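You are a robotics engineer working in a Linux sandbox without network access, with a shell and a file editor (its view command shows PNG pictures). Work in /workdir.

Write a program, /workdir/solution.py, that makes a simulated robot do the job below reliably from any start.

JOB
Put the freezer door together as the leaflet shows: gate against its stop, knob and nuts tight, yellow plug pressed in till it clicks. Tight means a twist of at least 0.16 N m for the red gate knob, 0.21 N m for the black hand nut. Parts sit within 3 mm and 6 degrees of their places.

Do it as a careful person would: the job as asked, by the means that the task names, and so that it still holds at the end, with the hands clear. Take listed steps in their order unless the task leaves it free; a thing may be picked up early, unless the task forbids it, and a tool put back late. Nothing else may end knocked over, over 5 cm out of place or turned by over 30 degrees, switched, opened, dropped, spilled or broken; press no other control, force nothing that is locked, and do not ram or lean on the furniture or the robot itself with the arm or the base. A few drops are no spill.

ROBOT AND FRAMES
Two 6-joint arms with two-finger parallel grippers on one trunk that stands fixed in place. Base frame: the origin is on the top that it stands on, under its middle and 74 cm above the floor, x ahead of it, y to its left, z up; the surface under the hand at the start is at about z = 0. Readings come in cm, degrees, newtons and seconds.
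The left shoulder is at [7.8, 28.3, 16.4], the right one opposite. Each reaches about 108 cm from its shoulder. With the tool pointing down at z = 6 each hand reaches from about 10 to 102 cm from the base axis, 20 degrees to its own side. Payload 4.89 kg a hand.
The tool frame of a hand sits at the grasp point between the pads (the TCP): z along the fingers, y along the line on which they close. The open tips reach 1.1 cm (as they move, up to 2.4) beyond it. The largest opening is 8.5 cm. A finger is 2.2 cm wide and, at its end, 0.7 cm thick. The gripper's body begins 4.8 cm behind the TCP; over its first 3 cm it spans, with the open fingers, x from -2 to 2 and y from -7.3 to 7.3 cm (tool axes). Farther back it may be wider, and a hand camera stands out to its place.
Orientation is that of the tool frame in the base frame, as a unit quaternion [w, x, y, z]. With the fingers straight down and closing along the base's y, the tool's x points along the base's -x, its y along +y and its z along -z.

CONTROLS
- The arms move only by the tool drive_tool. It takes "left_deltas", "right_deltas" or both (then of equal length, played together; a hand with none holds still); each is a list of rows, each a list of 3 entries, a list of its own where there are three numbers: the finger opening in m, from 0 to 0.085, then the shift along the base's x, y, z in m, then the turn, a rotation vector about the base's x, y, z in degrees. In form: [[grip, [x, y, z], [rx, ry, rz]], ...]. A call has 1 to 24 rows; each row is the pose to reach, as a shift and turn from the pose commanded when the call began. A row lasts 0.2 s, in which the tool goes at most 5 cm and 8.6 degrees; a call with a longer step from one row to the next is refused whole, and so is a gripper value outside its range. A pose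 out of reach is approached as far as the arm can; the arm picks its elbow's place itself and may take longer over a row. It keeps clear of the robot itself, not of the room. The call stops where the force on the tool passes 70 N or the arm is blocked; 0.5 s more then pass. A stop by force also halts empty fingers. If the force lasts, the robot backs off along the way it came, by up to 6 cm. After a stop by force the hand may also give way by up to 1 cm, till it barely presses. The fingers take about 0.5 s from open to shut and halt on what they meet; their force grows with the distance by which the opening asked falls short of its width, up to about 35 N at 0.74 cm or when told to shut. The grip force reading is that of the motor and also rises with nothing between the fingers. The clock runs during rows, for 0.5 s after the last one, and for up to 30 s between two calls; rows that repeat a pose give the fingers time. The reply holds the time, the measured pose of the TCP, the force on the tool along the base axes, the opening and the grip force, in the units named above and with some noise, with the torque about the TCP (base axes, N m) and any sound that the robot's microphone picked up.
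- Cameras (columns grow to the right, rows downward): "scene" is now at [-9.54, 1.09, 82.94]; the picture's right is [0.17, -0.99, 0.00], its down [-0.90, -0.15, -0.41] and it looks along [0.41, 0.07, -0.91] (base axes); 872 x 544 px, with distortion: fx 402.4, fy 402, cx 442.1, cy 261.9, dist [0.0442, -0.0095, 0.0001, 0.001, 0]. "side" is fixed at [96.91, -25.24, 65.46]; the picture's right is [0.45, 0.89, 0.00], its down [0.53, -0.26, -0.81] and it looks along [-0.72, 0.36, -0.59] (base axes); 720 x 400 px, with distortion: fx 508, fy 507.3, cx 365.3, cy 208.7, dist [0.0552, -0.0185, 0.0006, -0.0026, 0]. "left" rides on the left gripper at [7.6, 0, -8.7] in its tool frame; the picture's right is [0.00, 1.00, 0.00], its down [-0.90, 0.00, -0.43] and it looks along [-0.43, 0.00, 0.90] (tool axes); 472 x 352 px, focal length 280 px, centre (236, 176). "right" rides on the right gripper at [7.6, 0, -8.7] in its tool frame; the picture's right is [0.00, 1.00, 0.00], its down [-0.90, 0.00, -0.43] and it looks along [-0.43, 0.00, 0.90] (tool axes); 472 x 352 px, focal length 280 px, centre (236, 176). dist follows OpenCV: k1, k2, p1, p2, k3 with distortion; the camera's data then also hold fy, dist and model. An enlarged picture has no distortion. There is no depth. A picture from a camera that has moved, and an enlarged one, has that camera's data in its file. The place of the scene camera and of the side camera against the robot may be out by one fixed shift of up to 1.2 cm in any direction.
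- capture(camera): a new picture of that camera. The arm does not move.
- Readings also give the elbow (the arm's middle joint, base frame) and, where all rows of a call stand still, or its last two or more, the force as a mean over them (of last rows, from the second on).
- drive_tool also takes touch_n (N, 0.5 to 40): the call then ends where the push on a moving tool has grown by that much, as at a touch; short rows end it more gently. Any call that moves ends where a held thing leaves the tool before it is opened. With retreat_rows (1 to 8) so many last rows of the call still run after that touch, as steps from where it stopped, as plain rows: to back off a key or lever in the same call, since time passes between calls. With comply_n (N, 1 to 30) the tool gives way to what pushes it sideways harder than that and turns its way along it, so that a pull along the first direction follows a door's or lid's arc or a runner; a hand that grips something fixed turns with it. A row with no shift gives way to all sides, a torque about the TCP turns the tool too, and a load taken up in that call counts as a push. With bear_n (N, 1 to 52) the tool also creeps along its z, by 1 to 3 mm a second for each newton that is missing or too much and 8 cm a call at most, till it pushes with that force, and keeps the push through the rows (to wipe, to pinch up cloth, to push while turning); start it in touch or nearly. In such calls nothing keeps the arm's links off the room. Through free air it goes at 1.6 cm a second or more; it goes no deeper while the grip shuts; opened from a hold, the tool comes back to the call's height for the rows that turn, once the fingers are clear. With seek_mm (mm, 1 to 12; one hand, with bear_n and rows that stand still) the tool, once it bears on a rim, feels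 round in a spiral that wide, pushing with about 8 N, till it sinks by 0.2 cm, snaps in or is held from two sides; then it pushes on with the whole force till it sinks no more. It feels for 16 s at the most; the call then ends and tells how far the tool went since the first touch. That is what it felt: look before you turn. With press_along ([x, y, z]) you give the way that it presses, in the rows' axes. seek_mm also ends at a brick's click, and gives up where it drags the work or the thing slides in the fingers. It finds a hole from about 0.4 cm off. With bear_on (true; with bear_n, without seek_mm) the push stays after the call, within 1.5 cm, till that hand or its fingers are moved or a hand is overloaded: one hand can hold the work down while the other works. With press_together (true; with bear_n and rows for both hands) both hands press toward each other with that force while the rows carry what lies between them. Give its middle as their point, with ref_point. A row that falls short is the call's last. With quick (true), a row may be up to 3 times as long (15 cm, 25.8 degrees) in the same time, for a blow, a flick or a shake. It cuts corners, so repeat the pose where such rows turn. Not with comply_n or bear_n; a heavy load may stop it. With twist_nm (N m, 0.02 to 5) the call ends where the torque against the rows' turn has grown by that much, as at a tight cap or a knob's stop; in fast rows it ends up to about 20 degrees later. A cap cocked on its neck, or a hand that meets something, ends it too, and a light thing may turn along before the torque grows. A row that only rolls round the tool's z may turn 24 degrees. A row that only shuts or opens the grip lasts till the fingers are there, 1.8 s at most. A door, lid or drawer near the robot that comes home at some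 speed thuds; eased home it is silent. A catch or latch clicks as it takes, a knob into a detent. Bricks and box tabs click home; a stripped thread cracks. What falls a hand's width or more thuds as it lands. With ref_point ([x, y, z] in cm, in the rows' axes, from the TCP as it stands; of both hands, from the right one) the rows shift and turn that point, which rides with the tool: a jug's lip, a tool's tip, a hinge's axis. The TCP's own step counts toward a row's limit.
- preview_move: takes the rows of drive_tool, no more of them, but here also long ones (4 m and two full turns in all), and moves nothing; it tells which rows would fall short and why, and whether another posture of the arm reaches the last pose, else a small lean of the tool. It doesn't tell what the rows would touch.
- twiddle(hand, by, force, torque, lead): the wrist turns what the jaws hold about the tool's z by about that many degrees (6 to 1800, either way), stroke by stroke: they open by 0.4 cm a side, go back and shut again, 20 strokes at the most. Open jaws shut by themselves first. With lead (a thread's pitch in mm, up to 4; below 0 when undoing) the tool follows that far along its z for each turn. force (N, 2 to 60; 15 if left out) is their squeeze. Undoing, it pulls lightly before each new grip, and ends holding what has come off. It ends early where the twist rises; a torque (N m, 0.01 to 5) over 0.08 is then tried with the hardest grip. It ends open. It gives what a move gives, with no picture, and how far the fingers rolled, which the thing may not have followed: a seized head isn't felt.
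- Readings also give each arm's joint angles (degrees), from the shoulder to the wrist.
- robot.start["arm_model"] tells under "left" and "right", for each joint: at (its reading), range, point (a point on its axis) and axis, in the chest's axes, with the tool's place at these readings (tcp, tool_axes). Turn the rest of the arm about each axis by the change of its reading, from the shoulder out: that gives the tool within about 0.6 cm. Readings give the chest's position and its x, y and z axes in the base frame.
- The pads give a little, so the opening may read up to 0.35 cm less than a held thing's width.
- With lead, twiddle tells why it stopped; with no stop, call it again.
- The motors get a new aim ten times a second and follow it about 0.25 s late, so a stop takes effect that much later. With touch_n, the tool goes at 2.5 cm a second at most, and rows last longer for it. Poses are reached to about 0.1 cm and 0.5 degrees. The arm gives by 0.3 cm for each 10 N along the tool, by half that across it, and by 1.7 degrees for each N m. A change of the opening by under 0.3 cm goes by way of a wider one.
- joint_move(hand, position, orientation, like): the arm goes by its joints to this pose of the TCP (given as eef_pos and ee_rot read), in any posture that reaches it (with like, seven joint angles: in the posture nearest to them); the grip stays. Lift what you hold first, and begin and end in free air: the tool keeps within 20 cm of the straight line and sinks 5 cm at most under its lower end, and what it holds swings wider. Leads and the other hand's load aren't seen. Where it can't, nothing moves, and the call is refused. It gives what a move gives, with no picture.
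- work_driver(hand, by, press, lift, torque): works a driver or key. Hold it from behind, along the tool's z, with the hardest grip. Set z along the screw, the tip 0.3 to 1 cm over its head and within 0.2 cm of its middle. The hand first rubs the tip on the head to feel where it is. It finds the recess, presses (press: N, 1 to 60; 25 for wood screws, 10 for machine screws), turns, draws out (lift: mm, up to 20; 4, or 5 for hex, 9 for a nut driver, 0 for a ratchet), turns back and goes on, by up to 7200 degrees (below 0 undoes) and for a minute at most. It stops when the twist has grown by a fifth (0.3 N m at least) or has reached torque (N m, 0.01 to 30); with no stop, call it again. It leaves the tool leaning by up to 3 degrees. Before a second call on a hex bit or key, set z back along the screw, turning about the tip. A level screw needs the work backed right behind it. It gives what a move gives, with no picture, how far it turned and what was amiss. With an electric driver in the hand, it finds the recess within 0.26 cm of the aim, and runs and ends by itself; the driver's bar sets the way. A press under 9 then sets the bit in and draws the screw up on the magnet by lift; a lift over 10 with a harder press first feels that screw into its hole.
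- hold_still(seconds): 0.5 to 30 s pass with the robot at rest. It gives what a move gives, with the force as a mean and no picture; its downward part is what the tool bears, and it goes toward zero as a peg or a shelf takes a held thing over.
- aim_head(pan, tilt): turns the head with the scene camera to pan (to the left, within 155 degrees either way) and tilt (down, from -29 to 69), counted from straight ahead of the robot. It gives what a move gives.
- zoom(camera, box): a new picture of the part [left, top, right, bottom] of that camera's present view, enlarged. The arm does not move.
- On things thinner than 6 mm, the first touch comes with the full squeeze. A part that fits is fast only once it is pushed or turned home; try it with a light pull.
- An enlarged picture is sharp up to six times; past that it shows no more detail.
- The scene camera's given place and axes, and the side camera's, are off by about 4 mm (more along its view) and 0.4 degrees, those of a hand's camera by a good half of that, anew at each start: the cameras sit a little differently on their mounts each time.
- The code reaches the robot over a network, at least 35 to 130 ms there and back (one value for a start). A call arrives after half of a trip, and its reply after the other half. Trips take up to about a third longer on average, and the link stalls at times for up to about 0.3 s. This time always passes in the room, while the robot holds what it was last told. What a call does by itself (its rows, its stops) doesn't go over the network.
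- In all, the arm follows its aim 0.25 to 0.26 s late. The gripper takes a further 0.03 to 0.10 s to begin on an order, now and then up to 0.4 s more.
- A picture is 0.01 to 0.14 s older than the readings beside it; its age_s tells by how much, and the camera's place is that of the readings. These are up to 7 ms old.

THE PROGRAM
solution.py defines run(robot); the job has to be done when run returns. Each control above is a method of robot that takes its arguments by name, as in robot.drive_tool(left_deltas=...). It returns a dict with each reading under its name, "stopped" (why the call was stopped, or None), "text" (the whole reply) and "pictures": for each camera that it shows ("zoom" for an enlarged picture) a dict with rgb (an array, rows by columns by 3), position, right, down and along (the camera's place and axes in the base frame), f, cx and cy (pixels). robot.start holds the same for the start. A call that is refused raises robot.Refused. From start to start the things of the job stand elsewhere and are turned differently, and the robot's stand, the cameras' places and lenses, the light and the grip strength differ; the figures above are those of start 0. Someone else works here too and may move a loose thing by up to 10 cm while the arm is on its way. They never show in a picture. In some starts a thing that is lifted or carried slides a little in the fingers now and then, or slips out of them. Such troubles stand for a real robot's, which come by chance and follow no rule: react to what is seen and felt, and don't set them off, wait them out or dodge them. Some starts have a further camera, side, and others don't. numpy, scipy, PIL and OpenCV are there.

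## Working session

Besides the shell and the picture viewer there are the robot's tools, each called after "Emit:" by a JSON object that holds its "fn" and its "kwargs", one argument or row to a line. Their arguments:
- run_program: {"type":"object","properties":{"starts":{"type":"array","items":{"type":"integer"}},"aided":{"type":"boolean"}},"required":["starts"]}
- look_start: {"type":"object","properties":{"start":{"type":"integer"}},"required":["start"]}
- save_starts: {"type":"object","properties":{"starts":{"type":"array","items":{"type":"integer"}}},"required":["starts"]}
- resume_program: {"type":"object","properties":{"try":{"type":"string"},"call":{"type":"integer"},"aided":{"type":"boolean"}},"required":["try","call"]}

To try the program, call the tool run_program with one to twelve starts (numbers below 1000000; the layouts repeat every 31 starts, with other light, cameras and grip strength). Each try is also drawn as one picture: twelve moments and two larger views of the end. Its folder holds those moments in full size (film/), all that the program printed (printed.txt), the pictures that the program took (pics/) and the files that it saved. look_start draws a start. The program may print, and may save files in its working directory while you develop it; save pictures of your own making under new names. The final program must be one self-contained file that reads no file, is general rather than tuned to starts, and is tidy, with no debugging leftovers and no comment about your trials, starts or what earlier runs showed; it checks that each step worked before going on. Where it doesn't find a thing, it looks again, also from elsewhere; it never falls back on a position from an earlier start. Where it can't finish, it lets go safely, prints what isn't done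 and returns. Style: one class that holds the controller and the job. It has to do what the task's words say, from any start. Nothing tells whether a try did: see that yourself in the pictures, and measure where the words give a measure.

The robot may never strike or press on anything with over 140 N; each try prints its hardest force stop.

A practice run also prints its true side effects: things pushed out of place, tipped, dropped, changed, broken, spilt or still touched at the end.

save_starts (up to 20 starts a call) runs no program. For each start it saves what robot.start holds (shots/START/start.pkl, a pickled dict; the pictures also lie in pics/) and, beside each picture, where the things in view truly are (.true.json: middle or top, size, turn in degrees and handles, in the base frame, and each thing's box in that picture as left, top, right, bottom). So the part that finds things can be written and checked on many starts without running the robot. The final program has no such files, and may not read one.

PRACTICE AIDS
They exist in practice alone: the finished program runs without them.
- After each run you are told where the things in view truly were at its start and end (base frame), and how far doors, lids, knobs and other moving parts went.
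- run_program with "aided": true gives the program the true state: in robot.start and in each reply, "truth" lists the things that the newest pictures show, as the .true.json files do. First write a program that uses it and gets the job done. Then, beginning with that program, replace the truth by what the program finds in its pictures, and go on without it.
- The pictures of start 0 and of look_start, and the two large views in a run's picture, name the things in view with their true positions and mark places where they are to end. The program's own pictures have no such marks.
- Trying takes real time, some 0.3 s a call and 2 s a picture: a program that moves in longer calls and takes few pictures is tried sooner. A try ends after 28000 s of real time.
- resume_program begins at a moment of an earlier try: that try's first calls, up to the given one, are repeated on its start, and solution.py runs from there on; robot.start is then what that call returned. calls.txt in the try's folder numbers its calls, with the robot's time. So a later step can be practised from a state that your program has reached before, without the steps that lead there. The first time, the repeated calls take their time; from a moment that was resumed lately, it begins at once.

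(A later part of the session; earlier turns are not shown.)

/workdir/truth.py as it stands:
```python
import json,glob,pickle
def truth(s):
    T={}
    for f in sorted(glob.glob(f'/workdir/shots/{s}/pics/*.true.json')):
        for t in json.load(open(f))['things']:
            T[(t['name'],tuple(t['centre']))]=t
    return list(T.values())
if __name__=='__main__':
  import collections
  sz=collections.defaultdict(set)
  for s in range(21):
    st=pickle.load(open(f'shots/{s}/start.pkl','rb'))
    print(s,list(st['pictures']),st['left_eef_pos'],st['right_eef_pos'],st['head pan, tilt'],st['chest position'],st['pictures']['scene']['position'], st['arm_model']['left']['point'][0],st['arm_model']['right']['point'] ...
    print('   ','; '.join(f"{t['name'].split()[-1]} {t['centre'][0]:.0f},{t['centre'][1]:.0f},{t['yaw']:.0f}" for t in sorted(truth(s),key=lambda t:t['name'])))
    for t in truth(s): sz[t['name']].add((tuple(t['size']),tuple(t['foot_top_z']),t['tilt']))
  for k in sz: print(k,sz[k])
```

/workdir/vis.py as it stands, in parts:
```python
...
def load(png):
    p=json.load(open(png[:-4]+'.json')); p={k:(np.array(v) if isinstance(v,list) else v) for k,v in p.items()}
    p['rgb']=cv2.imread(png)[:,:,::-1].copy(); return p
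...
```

```bash
cd /workdir
mkdir -p src; cat > src/00_head.py <<'E'
"""Assembles the freezer door as its leaflet shows. Lengths are in cm, angles in degrees."""
import re

import cv2
import numpy as np
from scipy.ndimage import gaussian_filter1d
from scipy.spatial.transform import Rotation

HANDS = ("left", "right")
OTHER = {"left": "right", "right": "left"}
SIDE = {"left": 1.0, "right": -1.0}
UP = np.array([0.0, 0.0, 1.0])

# The arms: base axis, shoulder height, link lengths, and the wrist's offsets.
BASE_X, BASE_Y, SHOULDER_Z = 6.0, 42.0, 16.4
UPPER_ARM, FOREARM, WRIST_OUT, WRIST_ASIDE, TOOL_LENGTH = 42.5, 39.2, 10.0, 13.4, 24.2
TOOL_DOWN = np.diag([-1.0, 1.0, -1.0])
MAX_ROLL = 160.0

# A hand camera's nominal place and axes (right, down, along) in the tool frame.
CAMERA_AT = np.array([7.6, 0.0, -8.7])
CAMERA_AXES = np.array([[0.0, 1.0, 0.0], [-0.9026, 0.0, -0.4305], [-0.4305, 0.0, 0.9026]])

# The leaflet's stand.
LEAFLET_HALF_WIDTH, LEAFLET_LENGTH, LEAFLET_SLOPE = 21.0, 30.0, 62.0


def spin(vector):
    return Rotation.from_rotvec(vector, degrees=True).as_matrix()


def rotvec(matrix):
    return Rotation.from_matrix(matrix).as_rotvec(degrees=True)


def about_z(angle):
    return spin(np.multiply.outer(angle, UP))


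def wrap(angle, period=360.0):
    return (angle + period / 2) % period - period / 2


def unit(vector):
    return vector / np.linalg.norm(vector, axis=-1, keepdims=True)


def tool_axes(yaw, lean=0.0):
    """The tool pointing down, its camera looking toward yaw; lean swings the fingers that way too."""
    return about_z(yaw) @ spin([0.0, -lean, 0.0]) @ TOOL_DOWN


def tip_reach(opening):
    """How far the fingertips reach beyond the TCP."""
    return 2.4 - 1.3 * (opening / 8.5) ** 2.5


E
cat > src/20_plan.py <<'E'
    # ------------------------------------------------------------------ arm geometry

    @staticmethod
    def posture(hand, position, axes):
        """A tool pose as (heading, wrist reach, wrist height, roll, lean x, lean y) about the arm's base."""
        wrist = position - TOOL_LENGTH * axes[:, 2] - [BASE_X, BASE_Y * SIDE[hand], 0.0]
        radius = max(np.hypot(*wrist[:2]), WRIST_ASIDE + 1e-6)
        heading = np.degrees(np.arctan2(wrist[1], wrist[0]) + SIDE[hand] * np.arcsin(WRIST_ASIDE / radius))
        local = about_z(-heading) @ axes
        normal = np.cross(-UP, local[:, 2])
        size = np.linalg.norm(normal)
        lean = normal * np.degrees(np.arctan2(size, -local[2, 2])) / max(size, 1e-9)
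        upright = spin(-lean) @ local
        roll = np.degrees(np.arctan2(-upright[1, 0], -upright[0, 0]))
        return np.array([heading, np.sqrt(radius ** 2 - WRIST_ASIDE ** 2), wrist[2], roll, lean[0], lean[1]])

    @staticmethod
    def tool_poses(hand, postures):
        """The tool's positions and axes for rows of postures."""
        heading = about_z(postures[:, 0])
        axes = heading @ spin(np.c_[postures[:, 4:6], np.zeros(len(postures))]) @ about_z(postures[:, 3]) @ TOOL_DOWN
        wrist = (postures[:, 1:2] * heading[:, :, 0] - WRIST_ASIDE * SIDE[hand] * heading[:, :, 1]
                 + postures[:, 2:3] * UP + [BASE_X, BASE_Y * SIDE[hand], 0.0])
        return wrist + TOOL_LENGTH * axes[:, :, 2], axes

    def body(self, hand, postures, opening):
        """Spheres (x, y, z, r) that cover the arm, by section, and which of the postures are in reach."""
        tcp, axes = self.tool_poses(hand, postures)
        x, y, z = axes[:, :, 0], axes[:, :, 1], axes[:, :, 2]
        heading = about_z(postures[:, 0])
        ahead, aside = heading[:, :, 0], SIDE[hand] * heading[:, :, 1]
        foot = np.tile([BASE_X, BASE_Y * SIDE[hand], 0.0], (len(postures), 1))
        shoulder = foot + SHOULDER_Z * UP
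        wrist3 = tcp - TOOL_LENGTH * z
        out = unit(SIDE[hand] * np.cross(z, aside))
        wrist2 = wrist3 - WRIST_OUT * out
        wrist1 = wrist2 + 12.7 * aside
        forward, rise = ((wrist1 - shoulder) * ahead).sum(1), wrist1[:, 2] - SHOULDER_Z
        span = np.hypot(forward, rise)
        bend = (UPPER_ARM ** 2 + span ** 2 - FOREARM ** 2) / (2 * UPPER_ARM * span)
        pitch = np.arctan2(rise, forward) + np.arccos(np.clip(bend, -1, 1))
        elbow = shoulder + UPPER_ARM * (np.cos(pitch)[:, None] * ahead + np.sin(pitch)[:, None] * UP)
        reachable = ((span > 13.0) & (span < 81.0) & (postures[:, 1] > 8.0) & (np.abs(postures[:, 3]) <= MAX_ROLL)
                     & (np.abs(postures[:, 0]) < 165.0))

        def chain(start, end, radius, count):
            centres = start[:, None] + np.linspace(0, 1, count)[:, None] * (end - start)[:, None]
            return np.concatenate([centres, np.full(centres.shape[:2] + (1,), radius)], 2)

        tip, half = tcp + tip_reach(opening) * z, opening / 2
        sections = {
            "trunk": [chain(foot, foot, 7.5, 1), chain(foot + 6 * UP, shoulder + 2 * UP, 6.0, 4),
                      chain(shoulder - 5 * aside, shoulder - 15.8 * aside, 6.0, 3),
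                      chain(shoulder - 13.8 * aside, elbow - 13.8 * aside, 5.1, 11)],
            "forearm": [chain(elbow - 14.7 * aside, elbow - 2.7 * aside, 5.6, 4),
                        chain(elbow - 0.7 * aside, wrist1, 4.0, 11)],
            "wrist": [chain(wrist1 + 2 * aside, wrist2, 4.1, 5), chain(wrist2 - out, wrist3 + out, 4.1, 4)],
            "hand": [chain(wrist3 - 2 * z, tcp - 8.5 * z, 4.1, 6),
                     chain(tcp - 4.5 * x - 11 * z, tcp - 4.5 * x - 8 * z, 1.8, 2),
                     chain(tcp + 7.6 * x - 9.3 * z, tcp + 4.5 * x - 12 * z, 2.0, 2)]
                    + [chain(tcp + s * (5.2 + 0.1 * opening) * y - 9.5 * z, tip + s * (half + 1.7) * y - 5.6 * z, 1.6, 3)
                       for s in (1, -1)],
            "fingers": [chain(tip + s * (half + 0.5) * y - 3.5 * z, tip + s * (half + 0.3) * y - 1.1 * z, 1.1, 3)
                        for s in (1, -1)],
        }
        return {name: np.concatenate(parts, 1) for name, parts in sections.items()}, reachable

    @staticmethod
    def gap(first, second):
        """The least gap, for each posture, between two sets of spheres."""
        first, second = first.astype(np.float32), second.astype(np.float32)
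        apart = first[:, :, None, :3] - second[:, None, :, :3]
        distance = np.sqrt(np.einsum("ijkl,ijkl->ijk", apart, apart))
        return (distance - first[:, :, None, 3] - second[:, None, :, 3]).min((1, 2))

    def mast(self):
        """Spheres that cover the head's mast and the bracket that pans with it."""
        ahead = about_z(self.head_pan)[:, 0]
        spheres = [np.r_[2.5 * UP, 5.4]]
        spheres += [np.r_[along * ahead + 10.5 * UP, 2.7] for along in np.linspace(-11.0, 5.0, 6)]
        spheres += [np.r_[-12.0 * t * ahead + (10.0 + 68.0 * t) * UP, 2.2] for t in np.linspace(0.05, 1.0, 18)]
        return np.array(spheres + [np.r_[-9.0 * ahead + 83.0 * UP, 8.0]])[None]

    def room_gap(self, spheres):
        """The least gap to the walls at the bench's ends and to the leaflet."""
        centres, radius = spheres[..., :3], spheres[..., 3]
        gap = np.minimum(self.walls[1] - centres[..., 1], centres[..., 1] - self.walls[0]) - radius
        if self.leaflet is not None:
            board = (centres - [*self.leaflet[:2], 0.0]) @ about_z(self.leaflet[2]) @ spin([0.0, -LEAFLET_SLOPE, 0.0])
            beyond = np.stack([np.maximum(board[..., 0] - LEAFLET_LENGTH, 0.0),
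                               np.maximum(np.abs(board[..., 1]) - LEAFLET_HALF_WIDTH, 0.0),
                               np.maximum(board[..., 2], 0.0)], -1)
            gap = np.minimum(gap, np.linalg.norm(beyond, axis=-1) - radius)
        return gap.min(1)

    def clearance(self, hand, postures, opening, other=None, floor=0.0):
        """For each posture, the room left beyond the margins; below zero it can't be taken.

        other is the other arm's posture; floor is the height that the fingertips must keep.
        """
        postures = np.atleast_2d(postures)
        arm, reachable = self.body(hand, postures, opening)
        whole = np.concatenate(list(arm.values()), 1)
        tool = np.concatenate([arm["hand"], arm["fingers"]], 1)
        gaps = [self.gap(tool, arm["trunk"]) - 3.0, self.gap(arm["wrist"], arm["trunk"]) - 4.0,
                self.gap(tool[:, 6:], arm["forearm"]) - 3.0, self.gap(whole, self.mast()) - 0.8,
                self.room_gap(whole[:, 5:]) - 1.0, (arm["hand"][..., 2] - arm["hand"][..., 3]).min(1) - 2.0]
        if floor:
            gaps.append((tool[..., 2] - tool[..., 3]).min(1) - floor)
        if other is not None:
            parked = np.concatenate(list(self.body(OTHER[hand], other[None], 4.0)[0].values()), 1)
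            gaps.append(self.gap(whole, parked) - 2.4)
        return np.where(reachable, np.min(gaps, 0), -99.0)

    def between(self, hand, first, last):
        """The postures from first to last, in steps that one row of a move can take."""
        ends = self.tool_poses(hand, first + np.linspace(0, 1, 9)[:, None] * (last - first))
        shift = np.linalg.norm(np.diff(ends[0], axis=0), axis=1).max()
        turn = np.linalg.norm(rotvec(ends[1][1:] @ ends[1][:-1].transpose(0, 2, 1)), axis=1).max()
        count = int(np.ceil(max(8 * shift / 4.4, 8 * turn / 7.8, np.abs(last - first)[0] / 7.0, 1.0)))
        return first + np.linspace(0, 1, count + 1)[1:, None] * (last - first)

    def routes(self, hand, first, last, opening, other, floor):
        """Yields clear ways from one posture to another: straight if it can be, else by way of others."""
        ends = self.clearance(hand, [first, last], opening, other, floor)

        def leg(start, end, least):
            steps = self.between(hand, start, end)
            return steps if self.clearance(hand, steps, opening, other, floor).min() >= least else None

        least = np.minimum(ends - 0.05, 0.0)
        straight = leg(first, last, least.min())
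        if straight is not None:
            yield straight
        random = np.random.default_rng(0)
        from_first, to_last = [], []
        for attempt in range(160):
            anchor = (first + random.random() * (last - first), first, last)[attempt % 3]
            via = anchor + random.normal(size=6) * [16, 12, 10, 20, 0, 0] * (0.5 + attempt / 80) + [0, 3, 5, 0, 0, 0]
            if self.clearance(hand, via, opening, other, floor)[0] < 0.5:
                continue
            there, onward = leg(first, via, least[0]), leg(via, last, least[1])
            if there is not None and onward is not None:
                yield np.vstack([there, onward])
            elif there is not None or onward is not None:
                (from_first if onward is None else to_last).append(there if onward is None else np.vstack([via, onward]))
                pairs = [(there, tail) for tail in to_last] if onward is None else [(head, to_last[-1]) for head in from_first]
                for head, tail in pairs[-6:]:
                    middle = leg(head[-1], tail[0], 0.0)
                    if middle is not None:
                        yield np.vstack([head, middle, tail[1:]])

    def rests(self, hand):
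        """Postures in which an idle arm stands upright, the least in the way first."""
        side = SIDE[hand]
        options = np.array([[-side * inward, reach, height, 0.0, 0.0, 0.0]
                            for inward in (60, 45, 75, 30, 90, 15, 105, 0, -20)
                            for reach, height in ((28, 92), (38, 84), (45, 62))], float)
        return options[self.clearance(hand, options, 4.0) > 0.5]

E
cat > feas.py <<'E'
import time,pickle,sys
exec(open('src/00_head.py').read()+'class J:\n'+open('src/20_plan.py').read())
from truth import truth
j=J()
for s in range(21):
    T=truth(s); j.head_pan=pickle.load(open(f'shots/{s}/start.pkl','rb'))['head pan, tilt'][0]; j.walls=(-57,57) if len(sys.argv)<2 else (-61,61)
    lf=[t for t in T if 'leaf' in t['name']]
    if lf: a=lf[0]['yaw']+90; j.leaflet=np.r_[np.array(lf[0]['centre'][:2])-9.65*about_z(a)[:2,0],a]
    else: j.leaflet=np.array([-8,14,172.])
    rests={h:j.rests(h) for h in HANDS}; out=[]
    t0=time.time()
    for t in T:
        k=t['name'].split()[-1]
        if k in('leaflet','carton','plate'): continue
        c=np.array([*t['centre'][:2],0.]); yaws=np.arange(0,360,30.); g=dict(seal=2.6,gate=4.5,bar=4,chute=6.5,knob=4.5,spring=3,nut=4.6,neck=6,plug=3.5)[k]; zt=dict(seal=.8,gate=.9,bar=.4,chute=2,knob=.8,spring=.6,nut=.4,neck=2.5,plug=1.2)[k]
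        if k in('gate','chute'): yaws=t['yaw']+np.arange(4)*90
        if k=='bar': yaws=t['yaw']+np.arange(2)*180
        if k=='gate': c=c+about_z(t['yaw'])@[0,3.2,0]
        best={}
        for lean in (0,15,30,42):
          for h in HANDS:
            P=[]
            for y in yaws:
              for l in {lean,-lean}:
                R=tool_axes(y,l); p=c+UP*(zt+1.1*abs(np.sin(np.radians(l))))-R[:,2]*tip_reach(g)
                if k=='seal': p=p+R[:,1]*2.2
                P+=[j.posture(h,p,R),j.posture(h,p-R[:,2]*8,R),j.posture(h,p+UP*10,R)]
            for i,r in enumerate(rests[OTHER[h]]):
                cl=j.clearance(h,np.array(P),g,r).reshape(-1,3).min(1).max()
                if cl>0: best[h[0]]=(lean,i,round(float(cl),1)); break
          if best: break
        if not best or list(best.values())[0][0]>0 or min(v[1] for v in best.values())>0: out.append(f"{k}({c[0]:.0f},{c[1]:.0f}):{best}")
    print(s,[len(r) for r in rests.values()],[r[0,:3] for r in rests.values()],*out,'%.1f'%(time.time()-t0))
E
python3 feas.py
```

```text
0 [21, 20] [array([-60.,  28.,  92.]), array([60., 28., 92.])] 0.5
1 [20, 21] [array([-60.,  28.,  92.]), array([60., 28., 92.])] 0.6
2 [16, 18] [array([-45.,  28.,  92.]), array([60., 28., 92.])] seal(7,-26):{'r': (42, 0, 1.5)} bar(4,27):{'r': (0, 9, 0.6)} spring(9,1):{'l': (30, 0, 0.1), 'r': (30, 0, 0.7)} knob(-0,-15):{'r': (42, 0, 2.1)} plug(8,7):{'r': (15, 0, 0.6)} 4.3
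3 [20, 20] [array([-60.,  28.,  92.]), array([60., 28., 92.])] bar(16,-35):{'l': (15, 0, 0.1)} spring(13,1):{'l': (15, 0, 1.7), 'r': (15, 0, 1.7)} neck(2,-28):{'l': (0, 14, 1.5)} 1.2
4 [20, 20] [array([-60.,  28.,  92.]), array([60., 28., 92.])] gate(18,42):{'r': (15, 0, 0.8)} 0.6
5 [20, 20] [array([-60.,  28.,  92.]), array([60., 28., 92.])] spring(7,-30):{'l': (15, 0, 0.1)} 0.9
6 [21, 20] [array([-60.,  28.,  92.]), array([60., 28., 92.])] bar(2,-13):{'l': (15, 0, 2.5)} 0.7
7 [21, 18] [array([-60.,  28.,  92.]), array([60., 28., 92.])] seal(3,10):{'l': (15, 0, 0.3), 'r': (15, 0, 2.9)} gate(32,49):{'l': (15, 0, 0.5), 'r': (15, 0, 1.8)} chute(4,28):{'r': (0, 11, 0.5)} 0.7
8 [20, 21] [array([-60.,  28.,  92.]), array([60., 28., 92.])] 0.3
9 [18, 21] [array([-60.,  28.,  92.]), array([60., 28., 92.])] spring(40,-49):{'r': (15, 0, 0.5)} 0.9
10 [21, 20] [array([-60.,  28.,  92.]), array([60., 28., 92.])] 0.4
11 [18, 21] [array([-60.,  28.,  92.]), array([60., 28., 92.])] neck(27,-50):{'l': (15, 0, 2.6), 'r': (15, 0, 0.3)} nut(43,-46):{'l': (15, 0, 2.5), 'r': (15, 0, 1.8)} 0.8
12 [19, 21] [array([-60.,  28.,  92.]), array([60., 28., 92.])] spring(10,3):{'l': (15, 0, 0.1), 'r': (15, 0, 0.4)} 0.9
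13 [19, 21] [array([-60.,  28.,  92.]), array([60., 28., 92.])] bar(10,-28):{'l': (0, 6, 0.9)} neck(19,-47):{'l': (15, 0, 1.0)} 1.2
14 [19, 21] [array([-60.,  28.,  92.]), array([60., 28., 92.])] seal(10,-2):{'l': (15, 0, 1.6), 'r': (15, 0, 1.6)} nut(26,-46):{'l': (15, 0, 2.5), 'r': (15, 0, 1.4)} nut(44,-44):{'l': (15, 0, 2.5), 'r': (15, 0, 2.5)} 1.0
15 [20, 20] [array([-60.,  28.,  92.]), array([60., 28., 92.])] spring(9,6):{'l': (15, 0, 1.2), 'r': (15, 0, 1.2)} nut(11,-30):{'l': (15, 0, 1.1)} 1.1
16 [21, 18] [array([-60.,  28.,  92.]), array([60., 28., 92.])] chute(33,50):{'l': (15, 0, 0.7)} 0.5
17 [20, 20] [array([-60.,  28.,  92.]), array([60., 28., 92.])] 0.4
18 [22, 18] [array([-60.,  28.,  92.]), array([60., 28., 92.])] gate(2,30):{'r': (15, 11, 1.1)} bar(4,-30):{} neck(5,-11):{'l': (15, 0, 3.5), 'r': (15, 0, 0.2)} 1.4
19 [20, 21] [array([-60.,  28.,  92.]), array([60., 28., 92.])] gate(16,39):{} neck(3,-13):{'l': (15, 0, 4.2)} nut(18,-40):{'l': (15, 0, 0.9)} nut(12,-31):{'l': (15, 0, 0.8)} 2.6
20 [20, 20] [array([-60.,  28.,  92.]), array([60., 28., 92.])] gate(6,31):{} 0.8
```

```bash
cd /workdir && ls && cat base.py && cat src/00_head.py
```

```text
base.py
cal1.npy
cal1.pkl
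cal1.py
cal2.py
exp.py
feas.py
fit.py
geo1.py
geo2.py
kin.py
mont.py
pics
runs
shots
solution.py
src
start0
truth.py
vis.py
import numpy as np, time, pickle
from scipy.spatial.transform import Rotation as Rot
R0=np.diag([-1.,1,-1])
def Rz(a): return Rot.from_euler('z',a,degrees=True).as_matrix()
def Ry(a): return Rot.from_euler('y',a,degrees=True).as_matrix()
def Rx(a): return Rot.from_euler('x',a,degrees=True).as_matrix()
def down(yaw,tilt=0): return Rz(yaw)@Ry(tilt)@R0
class Bot:
    def __init__(s,robot):
        s.r=robot; s.s=robot.start; s.g={h:min(8.5,s.s[h+'_gripper_width']) for h in('left','right')}; s.log=[]
    def pose(s,h):
        q=s.s[h+'_ee_rot']; return np.array(s.s[h+'_eef_pos']),Rot.from_quat([q[1],q[2],q[3],q[0]]).as_matrix()
    def call(s,name,show=True,**k):
        t=time.time(); r=getattr(s.r,name)(**k)
        if 'left_eef_pos' in r: s.s=r
        if show:
            h=k.get('hand') or ('left' if 'left_deltas' in k else 'right')
            extra=[l for l in r['text'].split('\n') if not l.startswith(('left_','right_','chest','head pan','time_s'))]
            print(name,{a:b for a,b in k.items() if 'deltas' not in a},'t=%s'%r.get('time_s'),'rt=%.1f'%(time.time()-t),h,*[r.get(h+x) for x in('_eef_pos','_ee_rot','_force','_moment','_gripper_width','_gripper_force')],r.get('stopped'),extra,list(r.get('pictures',[])))
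        return r
    def rows(s,h,p,R,step=4.5,ang=8,g=None):
        p0,Ra=s.pose(h); d=np.array(p)-p0; w=Rot.from_matrix(R@Ra.T).as_rotvec(degrees=True)
        n=int(max(1,np.ceil(np.linalg.norm(d)/step),np.ceil(np.linalg.norm(w)/ang)))
        return [[(s.g[h] if g is None else g)/100,list(d*i/n/100),list(w*i/n)] for i in range(1,n+1)]
    def move(s,h,p,R=None,step=4.5,ang=8,hold=0,show=True,**k):
        if R is None: R=s.pose(h)[1]
        while True:
            rows=s.rows(h,p,R,step,ang); rows+=[rows[-1]]*hold
            r=s.call('drive_tool',show=show,**{h+'_deltas':rows[:24]},**k)
            if len(rows)<=24 or r['stopped']: return r
    def by(s,h,d,**k):
        p,R=s.pose(h); return s.move(h,p+d,R,**k)
    def grip(s,h,w,n=2):
        s.g[h]=w; return s.call('drive_tool',**{h+'_deltas':[[w/100,[0,0,0],[0,0,0]]]*n})
    def still(s,h,n=3,**k):
        return s.call('drive_tool',**{h+'_deltas':[[s.g[h]/100,[0,0,0],[0,0,0]]]*n},**k)
    def pic(s,cam,box=None):
        t=time.time()
        r=s.r.zoom(camera=cam,box=list(box)) if box is not None else s.r.capture(camera=cam)
        p=r['pictures']['zoom' if box is not None else cam]
        s.log.append(dict(pic=p,cam=cam,poses={h:s.pose(h) for h in('left','right')}))
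        return p
    def save(s): pickle.dump(s.log,open('log.pkl','wb'))
    def truth(s,name=None):
        for t in s.s.get('truth',[]):
            if name is None or name in t['name']: print('   TRUTH',t)
CAM=np.array([7.6,0,-8.7]); AX=np.array([-.4305,0,.9026])
def proj(p,X):
    c=(np.atleast_2d(X)-p['position'])@np.array([p['right'],p['down'],p['along']]).T
    return np.c_[p['cx']+p['f']*c[:,0]/c[:,2],p['cy']+p['f']*c[:,1]/c[:,2]]
def look(b,h,X,yaw,tilt,dist,halves,tag):
    R=down(yaw,tilt); X=np.array(X,float); p=X-R@AX*dist-R@CAM
    r=b.move(h,p,R,hold=3,show=False)
    if np.linalg.norm(b.pose(h)[0]-p)>.5: print('short',tag,yaw,tilt,r['stopped'])
    b.call('hold_still',show=False,seconds=.5)
    for half in halves:
        w=min(236,half/dist*280); b.pic(h,[236-w,176-w*352/472,236+w,176+w*352/472]); b.log[-1]['tag']=tag
"""Assembles the freezer door as its leaflet shows. Lengths are in cm, angles in degrees."""
import re

import cv2
import numpy as np
from scipy.ndimage import gaussian_filter1d
from scipy.spatial.transform import Rotation

HANDS = ("left", "right")
OTHER = {"left": "right", "right": "left"}
SIDE = {"left": 1.0, "right": -1.0}
UP = np.array([0.0, 0.0, 1.0])

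# The arms: base axis, shoulder height, link lengths, and the wrist's offsets.
BASE_X, BASE_Y, SHOULDER_Z = 6.0, 42.0, 16.4
UPPER_ARM, FOREARM, WRIST_OUT, WRIST_ASIDE, TOOL_LENGTH = 42.5, 39.2, 10.0, 13.4, 24.2
TOOL_DOWN = np.diag([-1.0, 1.0, -1.0])
MAX_ROLL = 160.0

# A hand camera's nominal place and axes (right, down, along) in the tool frame.
CAMERA_AT = np.array([7.6, 0.0, -8.7])
CAMERA_AXES = np.array([[0.0, 1.0, 0.0], [-0.9026, 0.0, -0.4305], [-0.4305, 0.0, 0.9026]])

# The leaflet's stand.
LEAFLET_HALF_WIDTH, LEAFLET_LENGTH, LEAFLET_SLOPE = 21.0, 30.0, 62.0


def spin(vector):
    return Rotation.from_rotvec(vector, degrees=True).as_matrix()


def rotvec(matrix):
    return Rotation.from_matrix(matrix).as_rotvec(degrees=True)


def about_z(angle):
    return spin(np.multiply.outer(angle, UP))


def wrap(angle, period=360.0):
    return (angle + period / 2) % period - period / 2


def unit(vector):
    return vector / np.linalg.norm(vector, axis=-1, keepdims=True)


def tool_axes(yaw, lean=0.0):
    """The tool pointing down, its camera looking toward yaw; lean swings the fingers that way too."""
    return about_z(yaw) @ spin([0.0, -lean, 0.0]) @ TOOL_DOWN


def tip_reach(opening):
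    """How far the fingertips reach beyond the TCP."""
    return 2.4 - 1.3 * (opening / 8.5) ** 2.5
```

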